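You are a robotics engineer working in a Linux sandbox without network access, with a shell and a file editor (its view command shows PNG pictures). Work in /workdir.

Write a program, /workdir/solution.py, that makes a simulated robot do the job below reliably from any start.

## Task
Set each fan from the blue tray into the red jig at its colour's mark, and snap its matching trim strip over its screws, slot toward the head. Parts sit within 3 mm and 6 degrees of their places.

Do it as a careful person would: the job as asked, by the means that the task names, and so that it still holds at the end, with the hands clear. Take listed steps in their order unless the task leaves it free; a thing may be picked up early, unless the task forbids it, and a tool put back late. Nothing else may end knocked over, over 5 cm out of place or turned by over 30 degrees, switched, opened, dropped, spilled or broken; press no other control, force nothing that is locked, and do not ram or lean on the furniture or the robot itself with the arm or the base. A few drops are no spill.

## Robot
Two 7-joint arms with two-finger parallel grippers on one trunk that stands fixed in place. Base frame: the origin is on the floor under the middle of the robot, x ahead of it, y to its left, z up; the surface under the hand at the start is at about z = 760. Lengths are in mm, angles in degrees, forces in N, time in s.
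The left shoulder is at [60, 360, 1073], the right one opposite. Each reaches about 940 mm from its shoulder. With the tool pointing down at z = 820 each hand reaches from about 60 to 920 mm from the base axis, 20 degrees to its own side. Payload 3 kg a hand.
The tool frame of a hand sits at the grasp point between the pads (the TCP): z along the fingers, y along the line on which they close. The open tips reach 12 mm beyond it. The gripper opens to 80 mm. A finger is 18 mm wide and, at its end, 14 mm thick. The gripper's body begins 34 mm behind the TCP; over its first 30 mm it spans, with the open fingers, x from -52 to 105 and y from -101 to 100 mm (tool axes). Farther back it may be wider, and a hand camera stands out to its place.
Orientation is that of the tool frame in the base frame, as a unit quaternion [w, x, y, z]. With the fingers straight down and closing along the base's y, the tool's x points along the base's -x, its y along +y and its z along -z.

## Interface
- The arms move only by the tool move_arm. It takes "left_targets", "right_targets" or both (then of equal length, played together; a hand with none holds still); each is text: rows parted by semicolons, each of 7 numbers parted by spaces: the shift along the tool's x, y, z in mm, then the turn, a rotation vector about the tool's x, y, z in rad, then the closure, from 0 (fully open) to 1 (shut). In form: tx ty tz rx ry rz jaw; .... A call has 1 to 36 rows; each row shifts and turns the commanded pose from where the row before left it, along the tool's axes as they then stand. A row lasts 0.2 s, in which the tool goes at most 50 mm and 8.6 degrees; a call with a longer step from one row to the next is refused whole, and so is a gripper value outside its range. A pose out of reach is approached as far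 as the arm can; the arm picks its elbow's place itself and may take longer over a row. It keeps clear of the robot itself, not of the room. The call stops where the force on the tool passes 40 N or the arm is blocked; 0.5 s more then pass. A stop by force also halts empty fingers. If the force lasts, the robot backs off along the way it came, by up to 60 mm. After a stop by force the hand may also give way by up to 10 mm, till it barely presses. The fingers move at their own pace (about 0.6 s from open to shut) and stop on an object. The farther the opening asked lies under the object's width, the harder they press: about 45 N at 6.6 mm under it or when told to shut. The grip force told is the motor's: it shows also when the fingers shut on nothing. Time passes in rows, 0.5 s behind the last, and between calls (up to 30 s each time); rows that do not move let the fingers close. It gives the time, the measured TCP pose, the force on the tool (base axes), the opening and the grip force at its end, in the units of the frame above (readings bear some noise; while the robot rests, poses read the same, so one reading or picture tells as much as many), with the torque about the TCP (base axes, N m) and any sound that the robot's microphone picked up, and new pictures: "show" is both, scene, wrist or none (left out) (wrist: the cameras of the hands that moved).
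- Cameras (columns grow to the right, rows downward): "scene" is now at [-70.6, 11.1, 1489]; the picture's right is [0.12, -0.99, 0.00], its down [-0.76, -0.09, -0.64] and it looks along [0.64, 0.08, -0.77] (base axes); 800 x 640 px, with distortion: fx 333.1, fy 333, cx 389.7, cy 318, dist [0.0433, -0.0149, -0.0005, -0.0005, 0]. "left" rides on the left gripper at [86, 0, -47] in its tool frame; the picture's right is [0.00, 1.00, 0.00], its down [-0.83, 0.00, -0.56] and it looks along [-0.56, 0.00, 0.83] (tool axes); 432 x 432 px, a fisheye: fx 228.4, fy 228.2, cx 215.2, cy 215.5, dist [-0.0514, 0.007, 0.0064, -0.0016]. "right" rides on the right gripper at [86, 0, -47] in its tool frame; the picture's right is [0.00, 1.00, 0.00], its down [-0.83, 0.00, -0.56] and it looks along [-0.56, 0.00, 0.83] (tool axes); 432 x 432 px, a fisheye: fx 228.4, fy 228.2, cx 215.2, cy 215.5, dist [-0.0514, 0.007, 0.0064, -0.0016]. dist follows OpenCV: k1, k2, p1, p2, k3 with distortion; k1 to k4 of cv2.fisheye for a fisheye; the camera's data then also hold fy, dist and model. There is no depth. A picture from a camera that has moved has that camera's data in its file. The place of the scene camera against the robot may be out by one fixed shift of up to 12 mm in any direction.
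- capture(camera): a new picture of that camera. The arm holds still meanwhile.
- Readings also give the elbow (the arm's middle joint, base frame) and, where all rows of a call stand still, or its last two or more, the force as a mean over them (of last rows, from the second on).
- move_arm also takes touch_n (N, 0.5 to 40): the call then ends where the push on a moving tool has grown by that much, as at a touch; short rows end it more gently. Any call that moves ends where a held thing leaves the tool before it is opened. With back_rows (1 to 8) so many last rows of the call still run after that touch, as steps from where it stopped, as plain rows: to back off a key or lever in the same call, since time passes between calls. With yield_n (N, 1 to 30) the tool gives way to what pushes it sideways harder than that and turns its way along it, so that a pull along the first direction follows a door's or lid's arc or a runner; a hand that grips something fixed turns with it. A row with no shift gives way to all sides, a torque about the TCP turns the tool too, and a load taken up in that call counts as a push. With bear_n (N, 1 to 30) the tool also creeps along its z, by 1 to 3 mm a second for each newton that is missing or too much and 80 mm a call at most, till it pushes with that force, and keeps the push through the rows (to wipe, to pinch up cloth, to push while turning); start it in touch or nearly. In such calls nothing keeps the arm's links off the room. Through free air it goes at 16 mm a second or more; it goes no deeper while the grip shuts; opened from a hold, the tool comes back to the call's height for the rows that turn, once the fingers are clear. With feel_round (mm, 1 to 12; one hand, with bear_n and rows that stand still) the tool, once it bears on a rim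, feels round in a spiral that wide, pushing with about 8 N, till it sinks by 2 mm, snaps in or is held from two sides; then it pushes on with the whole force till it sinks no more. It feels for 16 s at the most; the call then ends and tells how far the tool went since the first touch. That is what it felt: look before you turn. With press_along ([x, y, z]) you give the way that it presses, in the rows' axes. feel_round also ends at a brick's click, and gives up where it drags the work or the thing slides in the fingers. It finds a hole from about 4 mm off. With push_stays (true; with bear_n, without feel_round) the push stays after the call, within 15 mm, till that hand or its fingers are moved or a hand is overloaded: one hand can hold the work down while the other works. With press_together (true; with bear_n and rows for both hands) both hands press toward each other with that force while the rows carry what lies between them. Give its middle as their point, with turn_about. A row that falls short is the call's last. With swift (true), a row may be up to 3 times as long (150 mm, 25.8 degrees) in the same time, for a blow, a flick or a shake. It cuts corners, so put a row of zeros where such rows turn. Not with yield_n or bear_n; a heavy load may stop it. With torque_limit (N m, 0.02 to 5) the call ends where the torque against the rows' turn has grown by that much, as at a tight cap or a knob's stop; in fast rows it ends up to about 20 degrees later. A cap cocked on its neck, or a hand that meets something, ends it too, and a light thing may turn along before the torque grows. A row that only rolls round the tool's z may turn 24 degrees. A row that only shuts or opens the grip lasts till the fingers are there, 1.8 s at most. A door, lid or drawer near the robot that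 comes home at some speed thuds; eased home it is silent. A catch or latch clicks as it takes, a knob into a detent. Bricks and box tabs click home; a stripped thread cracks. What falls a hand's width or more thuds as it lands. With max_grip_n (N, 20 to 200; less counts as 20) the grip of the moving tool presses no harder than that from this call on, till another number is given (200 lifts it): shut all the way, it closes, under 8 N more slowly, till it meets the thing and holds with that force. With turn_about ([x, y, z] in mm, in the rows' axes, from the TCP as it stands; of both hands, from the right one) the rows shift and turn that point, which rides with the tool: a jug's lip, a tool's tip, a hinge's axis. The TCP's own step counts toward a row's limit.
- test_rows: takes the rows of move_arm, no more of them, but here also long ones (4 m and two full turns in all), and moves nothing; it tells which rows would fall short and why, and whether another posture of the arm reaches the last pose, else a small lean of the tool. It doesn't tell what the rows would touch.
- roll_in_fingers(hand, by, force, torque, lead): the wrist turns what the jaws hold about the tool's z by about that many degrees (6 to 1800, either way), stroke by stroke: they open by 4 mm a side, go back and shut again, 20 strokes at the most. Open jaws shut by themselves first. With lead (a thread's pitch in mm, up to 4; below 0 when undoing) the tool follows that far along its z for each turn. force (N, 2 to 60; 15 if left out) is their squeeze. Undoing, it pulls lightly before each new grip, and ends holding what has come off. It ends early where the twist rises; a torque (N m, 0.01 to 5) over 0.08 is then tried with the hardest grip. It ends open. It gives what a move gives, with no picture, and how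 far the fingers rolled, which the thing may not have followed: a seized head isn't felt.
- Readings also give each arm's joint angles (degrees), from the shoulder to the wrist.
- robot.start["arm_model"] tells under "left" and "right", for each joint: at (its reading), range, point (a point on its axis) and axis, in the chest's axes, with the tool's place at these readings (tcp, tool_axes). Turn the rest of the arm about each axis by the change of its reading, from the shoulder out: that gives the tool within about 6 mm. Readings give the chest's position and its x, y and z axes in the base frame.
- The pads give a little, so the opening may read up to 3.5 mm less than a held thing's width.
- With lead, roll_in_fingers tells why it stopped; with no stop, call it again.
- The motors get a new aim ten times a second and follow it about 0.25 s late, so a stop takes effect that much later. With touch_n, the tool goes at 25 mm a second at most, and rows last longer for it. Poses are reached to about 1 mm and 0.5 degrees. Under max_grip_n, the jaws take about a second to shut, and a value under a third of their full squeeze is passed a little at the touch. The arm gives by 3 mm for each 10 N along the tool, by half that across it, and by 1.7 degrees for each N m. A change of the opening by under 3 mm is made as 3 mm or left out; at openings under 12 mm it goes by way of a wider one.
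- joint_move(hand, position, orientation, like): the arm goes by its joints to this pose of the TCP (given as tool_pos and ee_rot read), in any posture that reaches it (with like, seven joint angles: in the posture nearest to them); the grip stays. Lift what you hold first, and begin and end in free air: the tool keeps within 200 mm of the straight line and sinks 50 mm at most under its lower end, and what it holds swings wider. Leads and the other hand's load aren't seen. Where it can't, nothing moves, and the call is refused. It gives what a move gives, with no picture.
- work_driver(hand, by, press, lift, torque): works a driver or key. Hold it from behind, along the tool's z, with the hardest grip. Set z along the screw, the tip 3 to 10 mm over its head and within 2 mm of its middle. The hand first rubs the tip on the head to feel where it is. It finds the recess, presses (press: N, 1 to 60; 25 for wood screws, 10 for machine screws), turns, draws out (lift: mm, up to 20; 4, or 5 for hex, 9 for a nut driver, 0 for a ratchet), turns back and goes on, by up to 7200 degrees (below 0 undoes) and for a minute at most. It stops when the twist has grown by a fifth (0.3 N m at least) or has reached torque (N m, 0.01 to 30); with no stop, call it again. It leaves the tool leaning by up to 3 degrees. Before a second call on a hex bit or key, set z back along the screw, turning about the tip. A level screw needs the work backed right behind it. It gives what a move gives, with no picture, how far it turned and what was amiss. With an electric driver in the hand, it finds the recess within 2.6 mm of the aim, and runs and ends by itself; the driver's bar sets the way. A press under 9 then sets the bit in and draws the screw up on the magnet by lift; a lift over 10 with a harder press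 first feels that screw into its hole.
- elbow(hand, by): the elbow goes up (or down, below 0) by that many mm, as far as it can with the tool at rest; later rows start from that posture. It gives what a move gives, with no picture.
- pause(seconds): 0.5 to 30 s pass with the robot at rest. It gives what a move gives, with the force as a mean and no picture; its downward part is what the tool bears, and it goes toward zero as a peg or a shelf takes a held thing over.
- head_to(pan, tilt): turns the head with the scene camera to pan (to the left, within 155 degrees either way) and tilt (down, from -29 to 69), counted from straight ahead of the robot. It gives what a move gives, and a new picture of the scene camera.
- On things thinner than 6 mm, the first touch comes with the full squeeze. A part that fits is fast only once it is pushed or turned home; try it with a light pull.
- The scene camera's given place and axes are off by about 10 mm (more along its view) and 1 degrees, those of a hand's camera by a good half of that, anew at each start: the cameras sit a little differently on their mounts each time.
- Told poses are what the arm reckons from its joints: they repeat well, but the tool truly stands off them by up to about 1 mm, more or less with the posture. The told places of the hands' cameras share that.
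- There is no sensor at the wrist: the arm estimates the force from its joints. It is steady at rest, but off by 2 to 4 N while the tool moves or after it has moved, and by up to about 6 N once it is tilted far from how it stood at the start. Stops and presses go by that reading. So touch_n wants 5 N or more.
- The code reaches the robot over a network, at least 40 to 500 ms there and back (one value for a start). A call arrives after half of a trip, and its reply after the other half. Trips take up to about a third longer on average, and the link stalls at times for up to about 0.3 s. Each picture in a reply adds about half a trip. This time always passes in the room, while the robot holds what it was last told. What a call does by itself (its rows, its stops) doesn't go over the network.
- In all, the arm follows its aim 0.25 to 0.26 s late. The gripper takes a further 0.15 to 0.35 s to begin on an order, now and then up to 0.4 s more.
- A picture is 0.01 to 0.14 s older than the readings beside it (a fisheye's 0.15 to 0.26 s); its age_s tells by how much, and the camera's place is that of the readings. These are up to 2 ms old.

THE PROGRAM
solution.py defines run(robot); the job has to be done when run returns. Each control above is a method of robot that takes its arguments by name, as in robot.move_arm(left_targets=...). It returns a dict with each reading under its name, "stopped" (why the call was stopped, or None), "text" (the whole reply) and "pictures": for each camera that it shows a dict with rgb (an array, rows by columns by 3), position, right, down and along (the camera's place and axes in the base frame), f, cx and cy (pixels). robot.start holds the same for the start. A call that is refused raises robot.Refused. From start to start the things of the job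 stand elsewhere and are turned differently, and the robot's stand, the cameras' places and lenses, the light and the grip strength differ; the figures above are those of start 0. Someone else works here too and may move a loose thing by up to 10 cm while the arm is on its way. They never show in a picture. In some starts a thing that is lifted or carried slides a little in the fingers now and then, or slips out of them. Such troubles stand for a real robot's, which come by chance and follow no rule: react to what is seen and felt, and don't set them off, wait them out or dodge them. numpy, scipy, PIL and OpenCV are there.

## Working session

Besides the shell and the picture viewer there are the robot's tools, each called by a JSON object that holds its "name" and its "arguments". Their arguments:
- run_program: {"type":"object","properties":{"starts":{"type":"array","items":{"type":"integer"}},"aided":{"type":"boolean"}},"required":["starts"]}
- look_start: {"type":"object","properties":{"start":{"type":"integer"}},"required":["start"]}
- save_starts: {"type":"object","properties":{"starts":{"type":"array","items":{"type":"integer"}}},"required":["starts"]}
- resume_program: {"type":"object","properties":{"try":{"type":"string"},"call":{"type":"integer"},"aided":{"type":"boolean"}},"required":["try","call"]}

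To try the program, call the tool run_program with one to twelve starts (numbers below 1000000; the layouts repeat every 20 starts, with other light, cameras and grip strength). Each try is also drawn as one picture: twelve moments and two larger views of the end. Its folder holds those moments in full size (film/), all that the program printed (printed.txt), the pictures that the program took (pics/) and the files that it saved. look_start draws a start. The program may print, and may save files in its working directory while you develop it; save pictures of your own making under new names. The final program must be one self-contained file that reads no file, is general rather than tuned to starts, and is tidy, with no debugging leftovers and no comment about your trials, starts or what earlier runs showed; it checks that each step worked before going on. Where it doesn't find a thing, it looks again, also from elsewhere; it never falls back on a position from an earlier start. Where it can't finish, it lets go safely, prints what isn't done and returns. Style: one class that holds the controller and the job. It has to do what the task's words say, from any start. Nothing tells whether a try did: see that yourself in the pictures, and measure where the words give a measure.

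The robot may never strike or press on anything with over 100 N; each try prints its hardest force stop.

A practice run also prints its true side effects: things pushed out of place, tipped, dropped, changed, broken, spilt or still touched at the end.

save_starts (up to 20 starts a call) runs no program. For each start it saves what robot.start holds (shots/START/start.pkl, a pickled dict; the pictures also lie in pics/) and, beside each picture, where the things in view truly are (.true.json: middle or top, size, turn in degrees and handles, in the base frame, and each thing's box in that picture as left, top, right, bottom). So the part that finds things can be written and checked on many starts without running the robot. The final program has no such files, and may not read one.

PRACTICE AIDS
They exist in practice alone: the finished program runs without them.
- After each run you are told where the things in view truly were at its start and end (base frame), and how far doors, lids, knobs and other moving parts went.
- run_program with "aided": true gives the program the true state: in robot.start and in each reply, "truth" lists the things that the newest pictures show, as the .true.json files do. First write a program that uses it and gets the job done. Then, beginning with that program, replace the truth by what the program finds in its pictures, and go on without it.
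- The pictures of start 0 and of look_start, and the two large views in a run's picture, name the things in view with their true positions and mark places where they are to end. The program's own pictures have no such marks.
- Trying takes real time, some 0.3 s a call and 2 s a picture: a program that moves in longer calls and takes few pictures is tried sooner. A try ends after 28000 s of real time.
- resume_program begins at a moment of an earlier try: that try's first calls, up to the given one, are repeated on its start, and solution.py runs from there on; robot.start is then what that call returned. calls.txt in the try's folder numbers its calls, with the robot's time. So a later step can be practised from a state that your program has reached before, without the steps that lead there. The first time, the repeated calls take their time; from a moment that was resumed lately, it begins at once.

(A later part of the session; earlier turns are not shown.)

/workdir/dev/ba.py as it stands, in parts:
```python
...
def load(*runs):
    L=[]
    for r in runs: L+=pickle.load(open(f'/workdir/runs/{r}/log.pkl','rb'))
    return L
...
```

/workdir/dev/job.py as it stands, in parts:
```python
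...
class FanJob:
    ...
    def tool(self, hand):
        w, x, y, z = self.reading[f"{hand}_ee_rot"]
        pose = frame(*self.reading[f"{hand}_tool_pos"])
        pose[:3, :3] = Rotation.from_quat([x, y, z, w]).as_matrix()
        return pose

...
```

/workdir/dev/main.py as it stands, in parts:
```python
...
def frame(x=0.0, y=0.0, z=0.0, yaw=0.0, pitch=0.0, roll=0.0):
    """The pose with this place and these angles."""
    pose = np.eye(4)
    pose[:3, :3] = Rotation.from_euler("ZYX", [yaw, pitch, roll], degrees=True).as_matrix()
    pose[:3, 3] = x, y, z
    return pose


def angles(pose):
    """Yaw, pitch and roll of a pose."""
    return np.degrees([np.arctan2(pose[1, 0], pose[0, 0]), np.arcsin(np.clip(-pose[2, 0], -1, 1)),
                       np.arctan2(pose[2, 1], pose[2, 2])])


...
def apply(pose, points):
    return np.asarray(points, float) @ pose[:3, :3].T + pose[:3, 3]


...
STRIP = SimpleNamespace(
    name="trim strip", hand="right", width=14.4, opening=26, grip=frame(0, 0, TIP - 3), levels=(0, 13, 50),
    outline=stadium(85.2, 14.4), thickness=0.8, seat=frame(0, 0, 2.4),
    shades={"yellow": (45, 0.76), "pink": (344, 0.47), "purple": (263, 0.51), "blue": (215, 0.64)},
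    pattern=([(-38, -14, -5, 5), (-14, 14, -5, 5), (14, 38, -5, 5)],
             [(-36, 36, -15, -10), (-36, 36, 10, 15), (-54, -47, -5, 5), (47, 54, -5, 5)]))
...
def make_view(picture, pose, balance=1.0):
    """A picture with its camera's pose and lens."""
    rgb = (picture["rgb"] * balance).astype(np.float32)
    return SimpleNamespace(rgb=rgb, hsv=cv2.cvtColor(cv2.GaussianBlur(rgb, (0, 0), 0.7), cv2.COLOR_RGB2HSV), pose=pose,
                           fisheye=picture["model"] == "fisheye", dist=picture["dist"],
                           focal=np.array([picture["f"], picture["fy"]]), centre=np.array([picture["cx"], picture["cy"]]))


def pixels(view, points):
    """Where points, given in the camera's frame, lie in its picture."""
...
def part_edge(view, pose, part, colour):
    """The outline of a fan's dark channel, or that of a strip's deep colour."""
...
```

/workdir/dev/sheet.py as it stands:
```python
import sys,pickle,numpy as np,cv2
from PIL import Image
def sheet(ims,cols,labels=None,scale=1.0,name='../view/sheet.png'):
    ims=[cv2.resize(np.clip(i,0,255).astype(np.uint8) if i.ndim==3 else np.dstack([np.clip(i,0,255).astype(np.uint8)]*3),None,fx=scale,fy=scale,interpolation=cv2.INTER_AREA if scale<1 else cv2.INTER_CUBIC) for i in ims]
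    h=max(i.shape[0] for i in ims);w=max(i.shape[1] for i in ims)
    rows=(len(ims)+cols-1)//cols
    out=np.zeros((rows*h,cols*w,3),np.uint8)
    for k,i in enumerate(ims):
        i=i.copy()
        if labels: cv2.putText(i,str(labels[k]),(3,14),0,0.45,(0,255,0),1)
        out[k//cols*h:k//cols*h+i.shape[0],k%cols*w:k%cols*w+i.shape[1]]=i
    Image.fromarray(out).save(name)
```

```bash
cd /workdir; ls runs/007_start2; cut -c1-230 runs/007_start2/log.txt | grep -v "picture" | sed -n '1,75p'
```

```text
calls.txt
film
film.png
log.pkl
log.txt
pics
printed.txt
solution.py
#1 t=2.0 l move<move<park [-233.7  400.3  252.1] F=[1.7, -2.1, 0.5] w=80.0 err [ 0.3  0.3 -0.9  0.  -0.1 -0.2]  
#2 t=4.3 r move<move<look<look [ 10.   -0.4 169.6] F=[-0.7, 1.4, -0.3] w=0.0 err [ 0.  -0.4 -0.4 -0.2 -0.1  0.1]  
  camera right 1 [ 86.5   -2.01 -47.61] jig [ 651.08 -101.2   766.5     0.09   -0.     -0.01] 1.0
#4 t=7.5 r move<move<look<look [ -0.3  -0.1 119.8] F=[0.6, 1.6, -0.4] w=0.0 err [-0.3 -0.1 -0.2  0.3  0.2 -0. ]  
  camera right 2 [ 84.81  -0.73 -47.29] jig [ 653.28 -100.19  766.06    0.03   -0.06   -0.06] 1.0
#6 t=10.5 r move<move<look<look [   9.9 -110.3  130.7] F=[-0.2, 1.3, -1.7] w=0.0 err [-0.1 -0.3  0.7 -0.  -0.3 -0.1]  
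  camera right 3 [ 85.16  -0.62 -47.12] jig [ 653.2  -100.02  765.72   -0.07   -0.1    -0.07] 1.0
#8 t=13.7 r move<move<look<look [ -0.2   0.2 119.9] F=[0.1, -0.2, -1.2] w=0.0 err [-0.2  0.2 -0.1  0.1  0.2 -0.2]  
  camera right 4 [ 85.4   -0.76 -46.43] jig [652.82 -99.95 765.03  -0.09  -0.07  -0.04] 1.0
#10 t=16.8 r move<move<travel<look [ 72.4 -76.3 116.9] F=[-1.0, 0.4, 0.1] w=0.0 err [ 0.3 -0.3  0.1 -0.2  0.1  0. ]  
#11 t=18.1 r move<move<look<look [ 71.8 -75.7  54.6] F=[-0.9, 2.4, -0.9] w=0.0 err [-0.2  0.3 -0.4 -0.   0.1 -0.1]  
  camera right 5 [ 85.44  -0.99 -45.18] jig [652.83 -99.94 763.76  -0.01  -0.06  -0.03] 1.0
#13 t=22.5 r move<move<calibrate [ 71.9 -75.7  15.2] F=[0.2, 0.4, -1.2] w=0.0 err [ 0.3  0.  39.3 -0.   0.   0. ] stopped in row 16 (right hand): the force on the tool changed by as much as was asked; the commanded pose now lies o
#14 t=24.3 r move<move<lift<calibrate [ 71.1 -75.9 114.8] F=[0.2, 0.4, -1.5] w=0.0 err [-0.9 -0.1 -0.4 -0.   0.   0. ]  
  camera right 5 [ 85.45  -1.   -48.53] jig [652.83 -99.94 767.1   -0.02  -0.05  -0.03] 1.0
#15 t=27.5 r move<move<park [-231.9 -401.1  251.9] F=[1.0, 2.2, -1.2] w=0.0 err [ 0.5 -0.9 -1.  -0.  -0.2  0.1]  
#16 t=31.0 l move<move<look<look [  9.3   0.6 169.8] F=[0.4, -1.2, 0.7] w=0.0 err [-0.7  0.6 -0.2  0.2  0.1  0.1]  
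  camera left 1 [ 88.09   0.52 -51.96] jig [ 659.8  -105.7   763.92    0.29   -0.      0.01] 1.0
#18 t=34.1 l move<move<look<look [  0.   -0.2 119.8] F=[0.6, -1.3, 3.2] w=0.0 err [ 0.  -0.2 -0.2 -0.2  0.1 -0.1]  
  camera left 2 [ 95.58   6.21 -53.44] jig [ 652.64 -100.31  765.61    0.3    -0.05   -0.08] 1.0
#20 t=37.1 l move<move<look<look [ 10.5 110.4 130.8] F=[0.4, -0.9, 0.8] w=0.0 err [ 0.5  0.4  0.8 -0.2 -0.3 -0.3]  
  camera left 3 [ 95.03   5.77 -51.25] jig [653.11 -99.98 763.44   0.14  -0.04  -0.08] 1.0
#22 t=40.2 l move<move<look<look [  0.2  -0.5 118.6] F=[2.9, -0.8, 1.6] w=0.0 err [ 0.2 -0.5 -1.4  0.5  0.3  0.4]  
  camera left 4 [ 94.91   6.11 -49.37] jig [653.13 -99.77 761.5    0.06  -0.06  -0.09] 1.0
#24 t=43.1 l move<move<travel<look [ 71.9  75.5 119.8] F=[1.1, -3.4, 0.3] w=0.0 err [-0.2 -0.4 -0.7  0.3  0.2 -0.3]  
#25 t=44.4 l move<move<look<look [72.5 76.1 55.7] F=[1.1, -0.8, 0.3] w=0.0 err [ 0.5  0.1  0.7 -0.5 -0.3 -0.1]  
  camera left 5 [ 95.04   6.11 -48.18] jig [653.19 -99.77 760.22   0.04  -0.02  -0.08] 1.0
#27 t=48.5 l move<move<calibrate [72.6 76.5 19.2] F=[1.4, -0.2, 4.2] w=0.0 err [ 0.2  0.3 42.1  0.   0.   0. ] stopped in row 15 (left hand): the force on the tool changed by as much as was asked; the commanded pose now lies on th
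#28 t=50.0 l move<move<lift<calibrate [ 72.6  75.6 119. ] F=[1.3, -0.2, 1.5] w=0.0 err [ 0.  -0.8 -0.2  0.   0.   0. ]  
  camera left 5 [ 95.07   6.05 -55.27] jig [653.2  -99.78 767.3    0.07  -0.01  -0.08] 1.0
#29 t=52.6 l move<move<look<look [  0.5 319.6 210.6] F=[0.1, -2.1, 0.0] w=44.1 err [ 0.5 -0.4  0.6  0.   0.2  0.2]  
  detect survey<approach<take<set_fan fan yellow 10 [-57.28 247.86  40.11 -10.29  -0.43   0.15]
  detect survey<approach<take<set_fan fan pink 10 [-45.66 320.03  39.48  -9.16  -1.3    0.1 ]
  detect survey<approach<take<set_fan fan purple 10 [-34.52 391.99  40.86  -8.2   -0.67   0.03]
  detect survey<approach<take<set_fan fan blue 10 [-22.7  464.97  39.25  -7.89  -1.47  -0.06]
#31 t=55.6 l move<move<look<look [-50.2 247.  105.3] F=[1.3, -3.0, 1.7] w=44.1 err [ 0.2  0.5  0.7  0.  -0.3 -0. ]  
  detect approach<take<set_fan fan yellow 11 [-58.06 247.94  38.9   -9.31  -2.45   0.15]
#33 t=57.5 l move<move<look<look [-50.8 246.5  60.2] F=[-0.1, -2.1, 2.1] w=44.1 err [-0.1 -0.3 -0.5  0.1 -0.   0.1]  
  measure approach<take<set_fan fan yellow [11, 12] pose [-56.91 247.62  37.    -9.19  -3.38   0.39] vs guess [ 1.11 -0.14 -1.94  0.13 -0.94  0.24] 1.0
#35 t=59.9 l move<move<take<set_fan [-49.2 246.4  27.8] F=[-1.3, -0.6, 2.2] w=44.1 err [ 0.2 -0.   0.8 -0.1  0.1  0.3]  
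#36 t=62.0 l fingers<take<set_fan [-49.2 246.4  27.8] F=[-1.4, -0.9, 2.1] w=23.9   
#38 t=64.1 l move<move<lift<set_fan [-49.5 246.5 117.5] F=[0.3, -4.3, -1.5] w=0.0 err [-0.3  0.2 -0.3 -0.   0.  -0.1] stopped in row 4 (left hand): the held thing left the tool; the commanded pose is now the measured one 
#39 t=66.5 l move<move<travel<look [-19.7 -38.1 115.4] F=[1.2, -1.5, 0.9] w=0.0 err [-0.2  0.1  0.8 -0.1 -0.3  0.2]  
#40 t=67.8 l move<move<look<look [-19.8 -38.   60.6] F=[1.0, -2.2, 1.0] w=0.0 err [-0.3  0.1 -1.  -0.2  0.2 -0.1]  
  measure in_hand<set_fan fan yellow [14] pose [-30.36 -38.93  70.26  -1.08  -0.17  -0.21] vs guess [-3.3  -1.02 -0.11 -0.86 -0.33 -0.13] 0.29
#42 t=71.0 l move<move<set_fan [-19.4 -37.9  34.1] F=[0.7, -1.3, 2.6] w=0.0 err [ 0.1  0.1 -0.5  0.4  0.2 -0.1]  
#43 t=73.3 l fingers<set_fan [-19.4 -37.9  34.3] F=[0.6, -1.3, 2.7] w=44.4   
#44 t=74.6 l move<move<look<look [-19.9 -38.9 109.6] F=[0.2, 0.1, 1.2] w=44.4 err [-0.5 -0.8  0.3 -0.  -0.  -0. ]  
  detect set_fan fan yellow 15 None
#46 t=78.1 l move<move<look<look [  0.  320.9 210. ] F=[2.1, -1.8, 1.6] w=44.4 err [ 0.   0.9 -0.  -0.2 -0.4 -0.1]  
  detect survey<approach<take<set_fan fan yellow 16 [-87.88 248.69  44.14  -2.04  -0.86   0.14]
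#48 t=80.4 l move<move<look<look [-81.2 247.5 108.8] F=[0.8, -3.1, 2.6] w=44.4 err [-0.3 -0.8  0.1  0.   0.4 -0.1]  
  detect approach<take<set_fan fan yellow 17 [-87.52 248.82  43.48  -2.66   0.43   0.28]
#50 t=82.2 l move<move<look<look [-80.6 249.2  65.2] F=[1.1, -1.5, 1.9] w=44.4 err [ 0.   0.7  0.3  0.2 -0.   0.4]  
  measure approach<take<set_fan fan yellow [17, 18] pose [-87.94 249.04  44.3   -2.53   0.81   0.46] vs guess [-0.44  0.21  0.82  0.13  0.38  0.19] 1.0
#52 t=84.7 l move<move<take<set_fan [-80.  249.2  32.9] F=[0.5, -2.0, 0.5] w=44.4 err [ 1.1  0.5 -0.8  0.2  0.1 -0.2]  
#53 t=86.8 l fingers<take<set_fan [-80.4 249.1  32.8] F=[0.3, -2.8, 0.7] w=23.9   
#55 t=88.6 l move<move<lift<set_fan [-81.3 249.2 123.7] F=[-0.7, -0.4, -1.3] w=23.9 err [-0.9  0.2  0.9  0.1  0.2  0. ]  
#56 t=91.7 l move<move<travel<look [-19.  -38.5 116.3] F=[1.2, -1.4, -0.8] w=23.9 err [ 0.  -0.3  1.7 -0.4 -0.5 -0.3]  
#57 t=93.8 l move<move<look<look [-19.9 -38.5  58.6] F=[0.3, -1.7, 0.5] w=23.9 err [-0.9 -0.4 -1.2  0.1  0.1 -0. ]  
  measure in_hand<set_fan fan yellow [20] pose [-29.56 -37.63  73.57   0.79  -3.4   -0.09] vs guess [-1.96  0.77  3.49  0.69 -3.52 -0.06] 0.83
#59 t=97.1 l move<move<set_fan [-18.5 -37.8  35.4] F=[3.0, -1.6, 7.2] w=23.9 err [ 0.5  0.2  2.6 -0.  -0.3  0.1]  
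#60 t=100.0 l fingers<set_fan [-18.5 -37.9  35.4] F=[0.9, -1.5, 4.9] w=43.9   
#61 t=101.3 l move<move<look<look [-19.1 -37.8 108.9] F=[0.9, -1.1, 0.4] w=43.9 err [-0.6  0.3 -1.5  0.1  0.3 -0. ]  
  detect set_fan fan yellow 21 [-25.47 -38.29  45.29   0.14  -1.23   0.05]
#63 t=104.6 l move<move<look<look [-37.5 318.8 103.8] F=[1.8, -0.7, 1.2] w=43.9 err [ 1.2 -0.  -0.2  0.   0.1 -0.2]  
  detect approach<take<set_fan fan pink 22 [-45.78 320.49  37.71  -9.08  -2.91   0.02]
#65 t=106.5 l move<move<look<look [-38.4 319.   59.9] F=[0.1, -1.8, 1.0] w=43.9 err [-0.1 -0.2  0.3 -0.  -0.1  0.3]  
  measure approach<take<set_fan fan pink [22, 23] pose [-45.48 320.64  37.28  -9.13  -3.34   0.1 ] vs guess [ 0.25  0.19 -0.44 -0.05 -0.43  0.08] 1.0
#67 t=109.0 l move<move<take<set_fan [-37.6 319.4  26.5] F=[0.6, 1.7, 3.3] w=43.9 err [ 0.4 -0.1 -0.7 -0.   0.   0. ]  
#68 t=111.1 l fingers<take<set_fan [-37.6 319.4  26.8] F=[0.4, 1.3, 3.6] w=23.9   
#70 t=112.9 l move<move<lift<set_fan [-37.4 320.2 116.9] F=[1.3, -1.4, -0.1] w=23.9 err [ 0.2  0.9  0.1 -0.   0.1  0. ]  
#71 t=115.6 l move<move<travel<look [-20.7 113.9 115.2] F=[-0.4, -2.3, 0.4] w=23.9 err [-1.3  0.1  0.3 -0.3 -0.4 -0.2]  
#72 t=117.7 l move<move<look<look [-19.1 113.4  61. ] F=[1.9, -0.6, 1.5] w=23.9 err [ 0.3 -0.5  0.6  0.3 -0.  -0. ]  
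  measure in_hand<set_fan fan pink [25] pose [-26.31 113.59  72.19   0.35   0.19  -0.04] vs guess [0.2  0.2  0.27 0.07 0.21 0.  ] 1.0
```

```bash
cd /workdir; cut -c1-230 runs/007_start2/log.txt | grep -v "picture" | awk '/ r look<survey/{f=1} f' | head -75
```

```text
(no output)
```

```bash
cd /workdir; cut -c1-210 runs/007_start2/log.txt | grep -v "picture" | sed 's/move<move<//; s/look<look/look/' | sed -n '76,400p' | grep -v "travel<look" | awk '/r .*look/{f=1} f' | head -90
```

```text
#137 t=215.9 r look [-17.6 -37.5 117.1] F=[-0.2, 1.0, 0.0] w=0.0 err [-0.9  0.5 -0.2  0.   0.1 -0.1]  
#139 t=217.6 r look [-26.5 -38.2  77.2] F=[-1.6, -0.5, -0.5] w=0.0 err [ 0.2 -0.2 -0.1 -0.1  0.1 -0.1]  
  measure  fan yellow [47, 48] pose [-26.53 -38.06  46.93   0.15   0.18  -0.02] vs guess [ 0.22 -0.06 -0.37  0.15  0.18 -0.02] 0.87
#141 t=219.0 r lift<travel [-26.8 -37.6 115.3] F=[-0.1, 0.6, -1.3] w=26.0 err [-0.3  0.6  0.4  0.  -0.1  0.1]  
#142 t=221.6 r look [   1.  -320.7  209.1] F=[-0.5, 1.5, -0.6] w=26.0 err [ 1.  -0.7 -0.9 -0.1  0.1  0. ]  
  detect survey<approach<take<lay_strip strip yellow 49 [  -6.55 -207.3     7.75   -0.99   -2.17   -0.04]
  detect survey<approach<take<lay_strip strip pink 49 [  -7.02 -252.46    9.26   -0.41   -1.44   -0.01]
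  detect survey<approach<take<lay_strip strip purple 49 [  -7.15 -297.05    9.45   -0.32   -2.68   -0.01]
  detect survey<approach<take<lay_strip strip blue 49 [  -7.53 -341.49   10.56   -0.1    -2.15    0.07]
#145 t=225.8 r look [  -6.7 -207.7   92.1] F=[-0.9, 0.0, -0.5] w=26.0 err [-0.2 -0.4  0.4  0.2 -0.   0.3]  
  detect approach<take<lay_strip strip yellow 50 [  -7.78 -209.2    12.79   -0.31   -0.59    0.08]
#147 t=227.7 r look [  -7.8 -208.9   35.9] F=[-0.7, 1.8, -1.0] w=26.0 err [ 0.   0.3  0.1 -0.4  0.1 -0.1]  
  measure approach<take<lay_strip strip yellow [50, 51] pose [  -7.99 -209.     13.09   -0.17   -0.71    0.63] vs guess [-0.22  0.2   0.3   0.15 -0.13  0.55] 0.97
#149 t=229.4 r take<lay_strip [  -7.8 -208.8   21.6] F=[0.0, 2.3, -0.9] w=26.0 err [ 0.3  0.2 -0.5 -0.2  0.2 -0.1]  
#150 t=231.5 r fingers<take<lay_strip [  -8.  -208.8   21.5] F=[0.0, 1.9, -0.1] w=13.4   
#152 t=233.2 r lift<lay_strip [  -8.3 -209.5   90.6] F=[0.7, 1.0, -1.9] w=0.0 err [ -0.3  -0.7 -20.9   0.   -0.   -0. ] stopped in row 4 (right hand): the held thing left the tool; the commanded pose 
#153 t=234.1 r lift<travel [  -8.3 -209.5  114.1] F=[-0.8, 1.2, -1.0] w=0.0 err [-0.1  0.  -0.7  0.  -0.  -0. ]  
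#154 t=236.0 r look [-26.1 -75.4 103.6] F=[-0.4, 0.8, 0.4] w=0.0 err [0.3 0.6 0.9 0.  0.1 0.3]  
  measure in_hand<lay_strip strip yellow [53] pose [-25.69 -75.96  97.93  -0.96  -0.9    0.23] vs guess [ 0.52 -0.46  2.76 -1.13 -1.22 -0.05] 0.05
  measure lay_strip fan yellow [53] pose [-26.24 -37.8   46.76   0.15   0.06  -0.05] vs guess [ 0.29  0.27 -0.17  0.01 -0.12 -0.08] 1.0
#156 t=237.4 r lay_strip [-26.6 -39.6  81.6] F=[-0.4, 1.6, -0.4] w=0.0 err [-0.2 -1.6 -0.1 -0.2  0.3 -0.4]  
#157 t=238.5 r look [-26.7 -36.3  72. ] F=[-0.4, 0.6, -0.5] w=0.0 err [-0.2  1.7  0.3 -0.1 -0.4  0.3]  
  measure in_hand<lay_strip strip yellow [54] pose [-25.51 -36.23  68.3   -1.07  -4.62   0.27] vs guess [ 1.19  0.17  4.71 -1.11 -4.37 -0.02] 0.21
#159 t=240.4 r lay_strip [-26.2 -38.2  61.3] F=[-0.6, 2.2, 2.9] w=0.0 err [ 0.3 -0.2  1.6  0.5  0.1  0.3]  
#161 t=242.9 r fingers<lay_strip [-25.5 -38.3  61.8] F=[-0.7, 0.2, 3.8] w=20.9   
#162 t=244.2 r look [-26.5 -38.6 129.4] F=[-0.7, 0.5, -0.6] w=21.0 err [-1.1 -0.3 -2.4  0.1  0.1 -0.1]  
  measure lay_strip strip yellow [56] pose [-27.24 -43.    50.53  -0.14  -0.12  -0.01] vs guess [-0.73 -4.93  0.2  -0.28 -0.3  -0.04] 0.47
#164 t=246.7 r fingers<lay_strip [-26.3 -38.7 129.4] F=[-0.6, 0.6, -0.7] w=0.0   
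#165 t=247.9 r lay_strip [-36.7 -37.7  67.6] F=[-0.4, 0.6, -1.1] w=0.0 err [-0.2  0.4  0.3 -0.1 -0.1  0. ]  
#166 t=251.6 r lay_strip [-36.2 -37.7  61.3] F=[-0.9, 0.9, 3.0] w=0.0 err [ 0.3  0.4 14.  -0.1 -0.1  0. ] stopped in row 14 (right hand): the force on the tool changed by as much as was asked; the com
#167 t=252.5 r lift<lay_strip [-36.2 -37.6  79.1] F=[1.0, 1.7, -1.9] w=0.0 err [-0.1  0.1 -2.2  0.1  0.1 -0.1]  
#168 t=253.8 r look [-36.5 -39.  132.5] F=[0.7, 0.7, -1.9] w=0.0 err [-0.1 -0.9  1.2 -0.1 -0.   0.3]  
  measure lay_strip strip yellow [57] pose [-26.78 -43.03  49.78  -0.26  -0.57   0.04] vs guess [-0.27 -4.97  0.46 -0.41 -0.75  0.01] 0.49
#170 t=256.0 r look [-16.7 114.7 116.5] F=[0.5, 1.9, -1.7] w=0.0 err [ 0.1  0.7 -0.8  0.   0.2 -0.1]  
#172 t=257.7 r look [-26.8 113.3  78. ] F=[-1.0, 0.9, -0.4] w=0.0 err [-0.1 -0.7  0.7  0.   0.2 -0.1]  
  measure  fan pink [58, 59] pose [-25.7  113.46  47.35  -0.17   0.36  -0.06] vs guess [ 1.05 -0.54  0.05 -0.17  0.36 -0.06] 0.87
#174 t=259.6 r lift<travel [-27.4 113.7 115.3] F=[0.2, 1.7, -1.1] w=26.0 err [-0.6  0.4  0.3  0.   0.  -0. ]  
#176 t=263.5 r look [  -6.3 -252.2   93.6] F=[-0.1, 1.0, 0.2] w=26.0 err [ 0.7  0.3  0.3  0.1 -0.2 -0.5]  
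  detect approach<take<lay_strip strip pink 60 [  -7.35 -252.93   11.99   -0.11   -0.96    0.07]
#178 t=265.4 r look [  -7.7 -252.9   35. ] F=[-1.4, 1.4, 0.6] w=26.0 err [-0.2  0.1 -0.  -0.2  0.1  0.1]  
  measure approach<take<lay_strip strip pink [60, 61] pose [  -7.35 -252.96   12.05   -0.03   -1.28   -0.26] vs guess [ 0.01 -0.03  0.06  0.08 -0.32 -0.32] 0.97
#180 t=267.0 r take<lay_strip [  -7.4 -252.7   21.6] F=[0.4, 0.4, 0.1] w=26.0 err [ 0.1  0.3  0.5  0.2 -0.2  0.1]  
#181 t=269.1 r fingers<take<lay_strip [  -7.5 -252.7   21.1] F=[0.3, 0.5, 0.2] w=13.4   
#183 t=271.0 r lift<lay_strip [  -7.8 -252.8  110.8] F=[-0.6, 1.1, -1.4] w=13.4 err [-0.4 -0.1 -0.3 -0.1  0.   0.1]  
#184 t=273.7 r look [-25.8  75.6 103.2] F=[-2.0, 0.5, 0.3] w=13.4 err [-0.2  0.2 -0.6  0.4 -0.5 -0.1]  
  measure in_hand<lay_strip strip pink [63] pose [-27.92  75.94  96.69   0.1    1.35   0.1 ] vs guess [-2.14  0.31  2.57 -0.09  1.48  0.13] 0.9
  measure lay_strip fan pink [63] pose [-25.32 113.57  47.05   0.1    0.19  -0.02] vs guess [ 0.39  0.11 -0.29  0.27 -0.17 -0.05] 0.97
#186 t=275.1 r lay_strip [-24.7 113.   83.6] F=[-0.3, 1.2, -0.7] w=13.4 err [ 0.9 -0.4  0.8 -0.2  0.2 -0.1]  
#187 t=276.3 r look [-25.8 113.   72.1] F=[0.6, 0.9, -0.9] w=13.4 err [-0.2 -0.4 -0.7 -0.1  0.2 -0.1]  
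  measure in_hand<lay_strip strip pink [64] pose [-26.98 113.39  64.28  -0.25   1.6    0.03] vs guess [-1.07  0.34  1.23  0.    1.05  0.07] 0.78
#189 t=277.9 r lay_strip [-25.8 114.4  61.7] F=[0.3, -0.7, 1.5] w=13.4 err [-0.2  1.   0.9 -0.1 -0.3 -0.1]  
#191 t=280.1 r fingers<lay_strip [-25.8 114.6  61.7] F=[0.1, -0.2, 3.1] w=21.3   
#192 t=281.5 r look [-25.9 113.5 130.7] F=[-0.2, 1.7, 0.2] w=21.4 err [-0.1 -1.1 -1.  -0.   0.  -0. ]  
  measure lay_strip strip pink [66] pose [-26.35 113.44  51.78  -0.08   1.51   0.02] vs guess [-0.67 -0.03  1.03  0.09  1.16 -0.01] 0.93
#194 t=283.7 r fingers<lay_strip [-25.9 113.6 130.7] F=[-0.2, 1.8, 0.3] w=0.0   
#195 t=284.8 r lay_strip [-35.9 113.7  67.7] F=[-1.4, 1.1, -0.3] w=0.0 err [-0.3  0.2 -0.1  0.1  0.   0.2]  
#196 t=288.3 r lay_strip [-35.  115.4  61. ] F=[-9.8, -4.6, 27.6] w=0.0 err [ 0.6  1.9 13.2 -0.  -0.2 -0.1]  ['heard: snap']
#197 t=289.2 r lift<lay_strip [-35.2 113.9  68.6] F=[0.9, 0.7, -0.9] w=0.0 err [ -0.2  -1.5 -12.4  -0.    0.3   0. ]  
#198 t=290.6 r look [-35.8 113.1 131.7] F=[-0.7, 0.9, -0.6] w=0.0 err [-0.2 -0.4 -0.1  0.1 -0.1 -0.1]  
  measure lay_strip strip pink [67] pose [-26.47 113.95  50.31  -0.32   1.03  -0.01] vs guess [-0.79  0.48  0.56 -0.15  0.67 -0.03] 0.99
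#200 t=293.1 r look [ -17.4 -113.4  117.7] F=[-0.8, -0.6, -0.3] w=0.0 err [-0.6  0.6  0.4 -0.2  0.3  0. ]  
#202 t=294.8 r look [ -26.4 -114.    76.3] F=[0.0, 2.1, -0.8] w=0.0 err [ 0.3 -0.  -1.  -0.1 -0.2 -0.1]  
  measure  fan purple [68, 69] pose [ -26.02 -114.39   46.9     0.24    0.16    0.02] vs guess [ 0.73 -0.39 -0.4   0.24  0.16  0.02] 0.84
#204 t=296.7 r lift<travel [ -27.2 -114.2  114.9] F=[-0.1, 1.3, -2.0] w=26.0 err [-0.8 -0.2  0.  -0.   0.   0. ]  
#206 t=299.6 r look [  -6.9 -297.1   93.2] F=[-1.0, 1.0, -0.2] w=26.0 err [ 0.1 -0.  -0.3 -0.2  0.2 -0.1]  
  detect approach<take<lay_strip strip purple 70 [  -5.93 -297.09    9.52   -0.17   -2.63    0.04]
#208 t=301.4 r look [  -6.6 -297.2   32.5] F=[-1.2, 0.7, 0.4] w=26.0 err [-0.3 -0.1 -0.1  0.1  0.2  0. ]  
  measure approach<take<lay_strip strip purple [70, 71] pose [  -7.14 -296.97   12.04   -0.27   -1.21    0.31] vs guess [-1.1   0.11  2.57 -0.11  1.43  0.27] 0.95
#210 t=303.1 r take<lay_strip [  -7.2 -297.    21.1] F=[-0.7, 1.0, 0.0] w=26.0 err [ 0.1 -0.   0.   0.2 -0.3 -0. ]  
#211 t=305.2 r fingers<take<lay_strip [  -7.2 -297.    21.1] F=[-0.7, -0.1, -0.8] w=13.4   
#213 t=307.0 r lift<lay_strip [  -7.7 -297.   110.7] F=[-0.6, 0.4, -0.6] w=13.4 err [-0.6  0.  -0.4 -0.  -0.   0. ]  
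#214 t=308.7 r look [ -25.5 -152.1  104.2] F=[-1.1, 0.1, 0.5] w=13.4 err [ 0.3  0.2  0.9  0.3 -0.2  0.2]  
  measure in_hand<lay_strip strip purple [73] pose [ -26.9  -151.75   96.43    0.56    1.04   -0.03] vs guess [-1.29  0.41  1.2   0.03  1.1  -0.22] 0.88
  measure lay_strip fan purple [73] pose [ -25.9  -114.34   46.74    0.19   -0.13   -0.05] vs guess [ 0.11  0.04 -0.16 -0.05 -0.29 -0.08] 0.99
#216 t=310.2 r lay_strip [ -25.8 -114.9   82.4] F=[-0.7, 0.6, -1.0] w=13.4 err [ 0.  -0.6  0.   0.2  0.4  0.2]  
#217 t=311.3 r look [ -26.3 -114.1   72.2] F=[-0.1, 2.3, -1.4] w=13.4 err [-0.5  0.2 -0.2 -0.4 -0.1 -0.3]  
  measure in_hand<lay_strip strip purple [74] pose [ -30.79 -113.27   65.39   -0.53    2.9    -0.33] vs guess [-4.33  0.9   2.24 -0.36  2.84 -0.07] 0.64
#219 t=312.9 r lay_strip [ -25.2 -113.9   61.5] F=[1.3, 2.3, 2.3] w=13.4 err [ 0.6  0.4  1.1  0.2 -0.1  0.2]  
#221 t=315.4 r fingers<lay_strip [ -25.5 -113.9   61.5] F=[-0.1, 1.8, 2.4] w=21.3   
#222 t=316.7 r look [ -25.8 -114.5  130.6] F=[-0.8, 0.2, -0.1] w=21.4 err [-0.3 -0.6 -0.9  0.  -0.1  0. ]  
  measure lay_strip strip purple [76] pose [ -29.29 -114.08   51.21    5.95   -0.82   -0.03] vs guess [-3.28  0.32  0.9   5.71 -0.97 -0.07] 0.25
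#224 t=319.0 r fingers<lay_strip [ -25.8 -114.3  130.5] F=[-0.9, 0.3, 0.1] w=0.0   
#225 t=320.2 r lay_strip [ -36.2 -114.2   67.3] F=[-1.1, 1.4, 0.2] w=0.0 err [-0.3  0.2 -0.  -0.1  0.  -0.1]  
#226 t=324.0 r lay_strip [ -34.4 -113.5   61.2] F=[-0.3, -0.1, 2.3] w=0.0 err [ 1.5  0.9 13.9 -0.1 -0.3 -0.1] stopped in row 14 (right hand): the force on the tool changed by as much as was asked; the
#227 t=324.9 r lift<lay_strip [ -36.2 -114.1   80.4] F=[-0.6, 0.4, -1.2] w=0.0 err [-1.8 -0.6 -0.8 -0.   0.6 -0. ]  
#228 t=326.2 r look [ -35.4 -114.6  131.7] F=[-0.3, 1.2, -1.1] w=0.0 err [ 0.5 -0.2  0.4  0.4  0.   0. ]  
  measure lay_strip strip purple [77] pose [ -28.17 -116.04   49.88    3.92   -0.43   -0.06] vs guess [-2.17 -1.65  0.57  3.68 -0.59 -0.1 ] 0.42
#230 t=328.4 r look [-15.9  38.1 117.3] F=[-0.2, 0.4, -0.4] w=0.0 err [0.8 0.1 0.  0.1 0.2 0. ]  
#232 t=330.0 r look [-26.9  37.7  77.9] F=[-0.6, 2.4, -0.7] w=0.0 err [-0.1 -0.3  0.6 -0.4 -0.1  0.1]  
  measure  fan blue [78, 79] pose [-26.43  38.57  47.     0.02   0.06  -0.03] vs guess [ 0.32  0.57 -0.3   0.02  0.06 -0.03] 0.86
```

```bash
cd /workdir/dev; cat > show.py <<'E'
import sys,pickle,glob
from sheet import *
R=pickle.load(open(glob.glob('../runs/'+sys.argv[1]+'/log.pkl')[0],'rb'))
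idx=[]
for a in sys.argv[2].split(','):
    if '-' in a: x,y=a.split('-');idx+=list(range(int(x),min(int(y)+1,len(R))))
    else: idx.append(int(a))
sc=float(sys.argv[3]) if len(sys.argv)>3 else 0.7
sheet([255*(np.clip(R[i]['pic']['rgb']*R[i]['balance'],0,255)/255)**0.8 for i in idx],min(len(idx),int(1900/(432*sc))),[f"{i} {R[i]['who'][5:35]}" for i in idx],sc)
E
python show.py 007_start2 11-22
```

```text
(no output)
```

View /workdir/view/sheet.png

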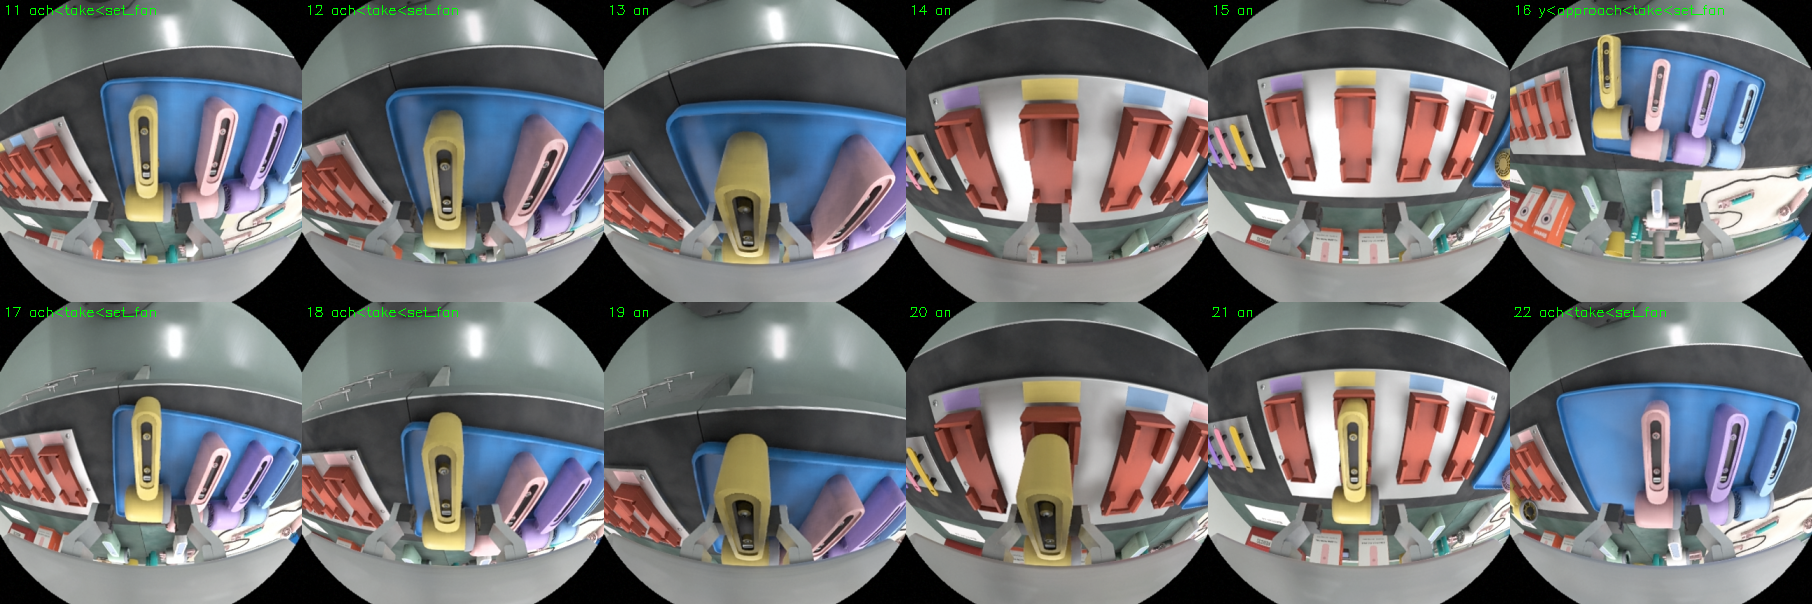

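```bash
cd /workdir/dev; cat > t_res.py <<'E'
import pickle,glob,sys
from main import *
from sheet import sheet
np.set_printoptions(precision=2,suppress=True,linewidth=200)
def load(r):
    R=pickle.load(open(glob.glob(f'../runs/{r}/log.pkl')[0],'rb'))
    V=[]
    for n,x in enumerate(R):
        v=make_view(x['pic'],x['pose'],x['balance']);v.tool=x['tool'];v.who=x['who'];v.jig=x['jig'];v.n=n;v.hand=x['hand'];v.truth=x['truth'];V.append(v)
    return V
def six(p): return np.r_[p[:3,3],angles(p)]
def over(v,pose,part,colour,box=None,k=4):
    e=part_edge(v,pose,part,colour);uv=pixels(v,apply(inv(v.pose)@pose,e.points))
    x0,y0=np.maximum(uv.min(0).astype(int)-14,0);x1,y1=uv.max(0).astype(int)+14
    out=[]
    for im in (255*(np.clip(v.rgb,0,255)/255)**.7,np.dstack([(e.image-e.image[y0:y1,x0:x1].min())/np.ptp(e.image[y0:y1,x0:x1])*255]*3)):
        im=cv2.resize(np.clip(im[y0:y1,x0:x1],0,255).astype(np.uint8),None,fx=k,fy=k,interpolation=cv2.INTER_CUBIC)
        for p in uv: cv2.circle(im,tuple(np.round((p-[x0,y0]+.5)*k-.5).astype(int).tolist()),1,(0,255,0),-1)
        out.append(im)
    return np.hstack(out)
if __name__=='__main__':
    V=load('007_start2');J=V[60].jig
    P=J@frame(-7.6,-253,13.3)
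    held=inv(V[62].tool)@P
    ims=[over(V[i],P,STRIP,'pink') for i in (60,61,62)]+[over(V[i],V[i].tool@held,STRIP,'pink') for i in (63,64,65)]
    ims+=[over(V[i],J@frame(-26,-114.2,50.5),STRIP,'purple',k=3) for i in (76,77)]
    sheet(ims,4)
E
python t_res.py
```

```text
(no output)
```

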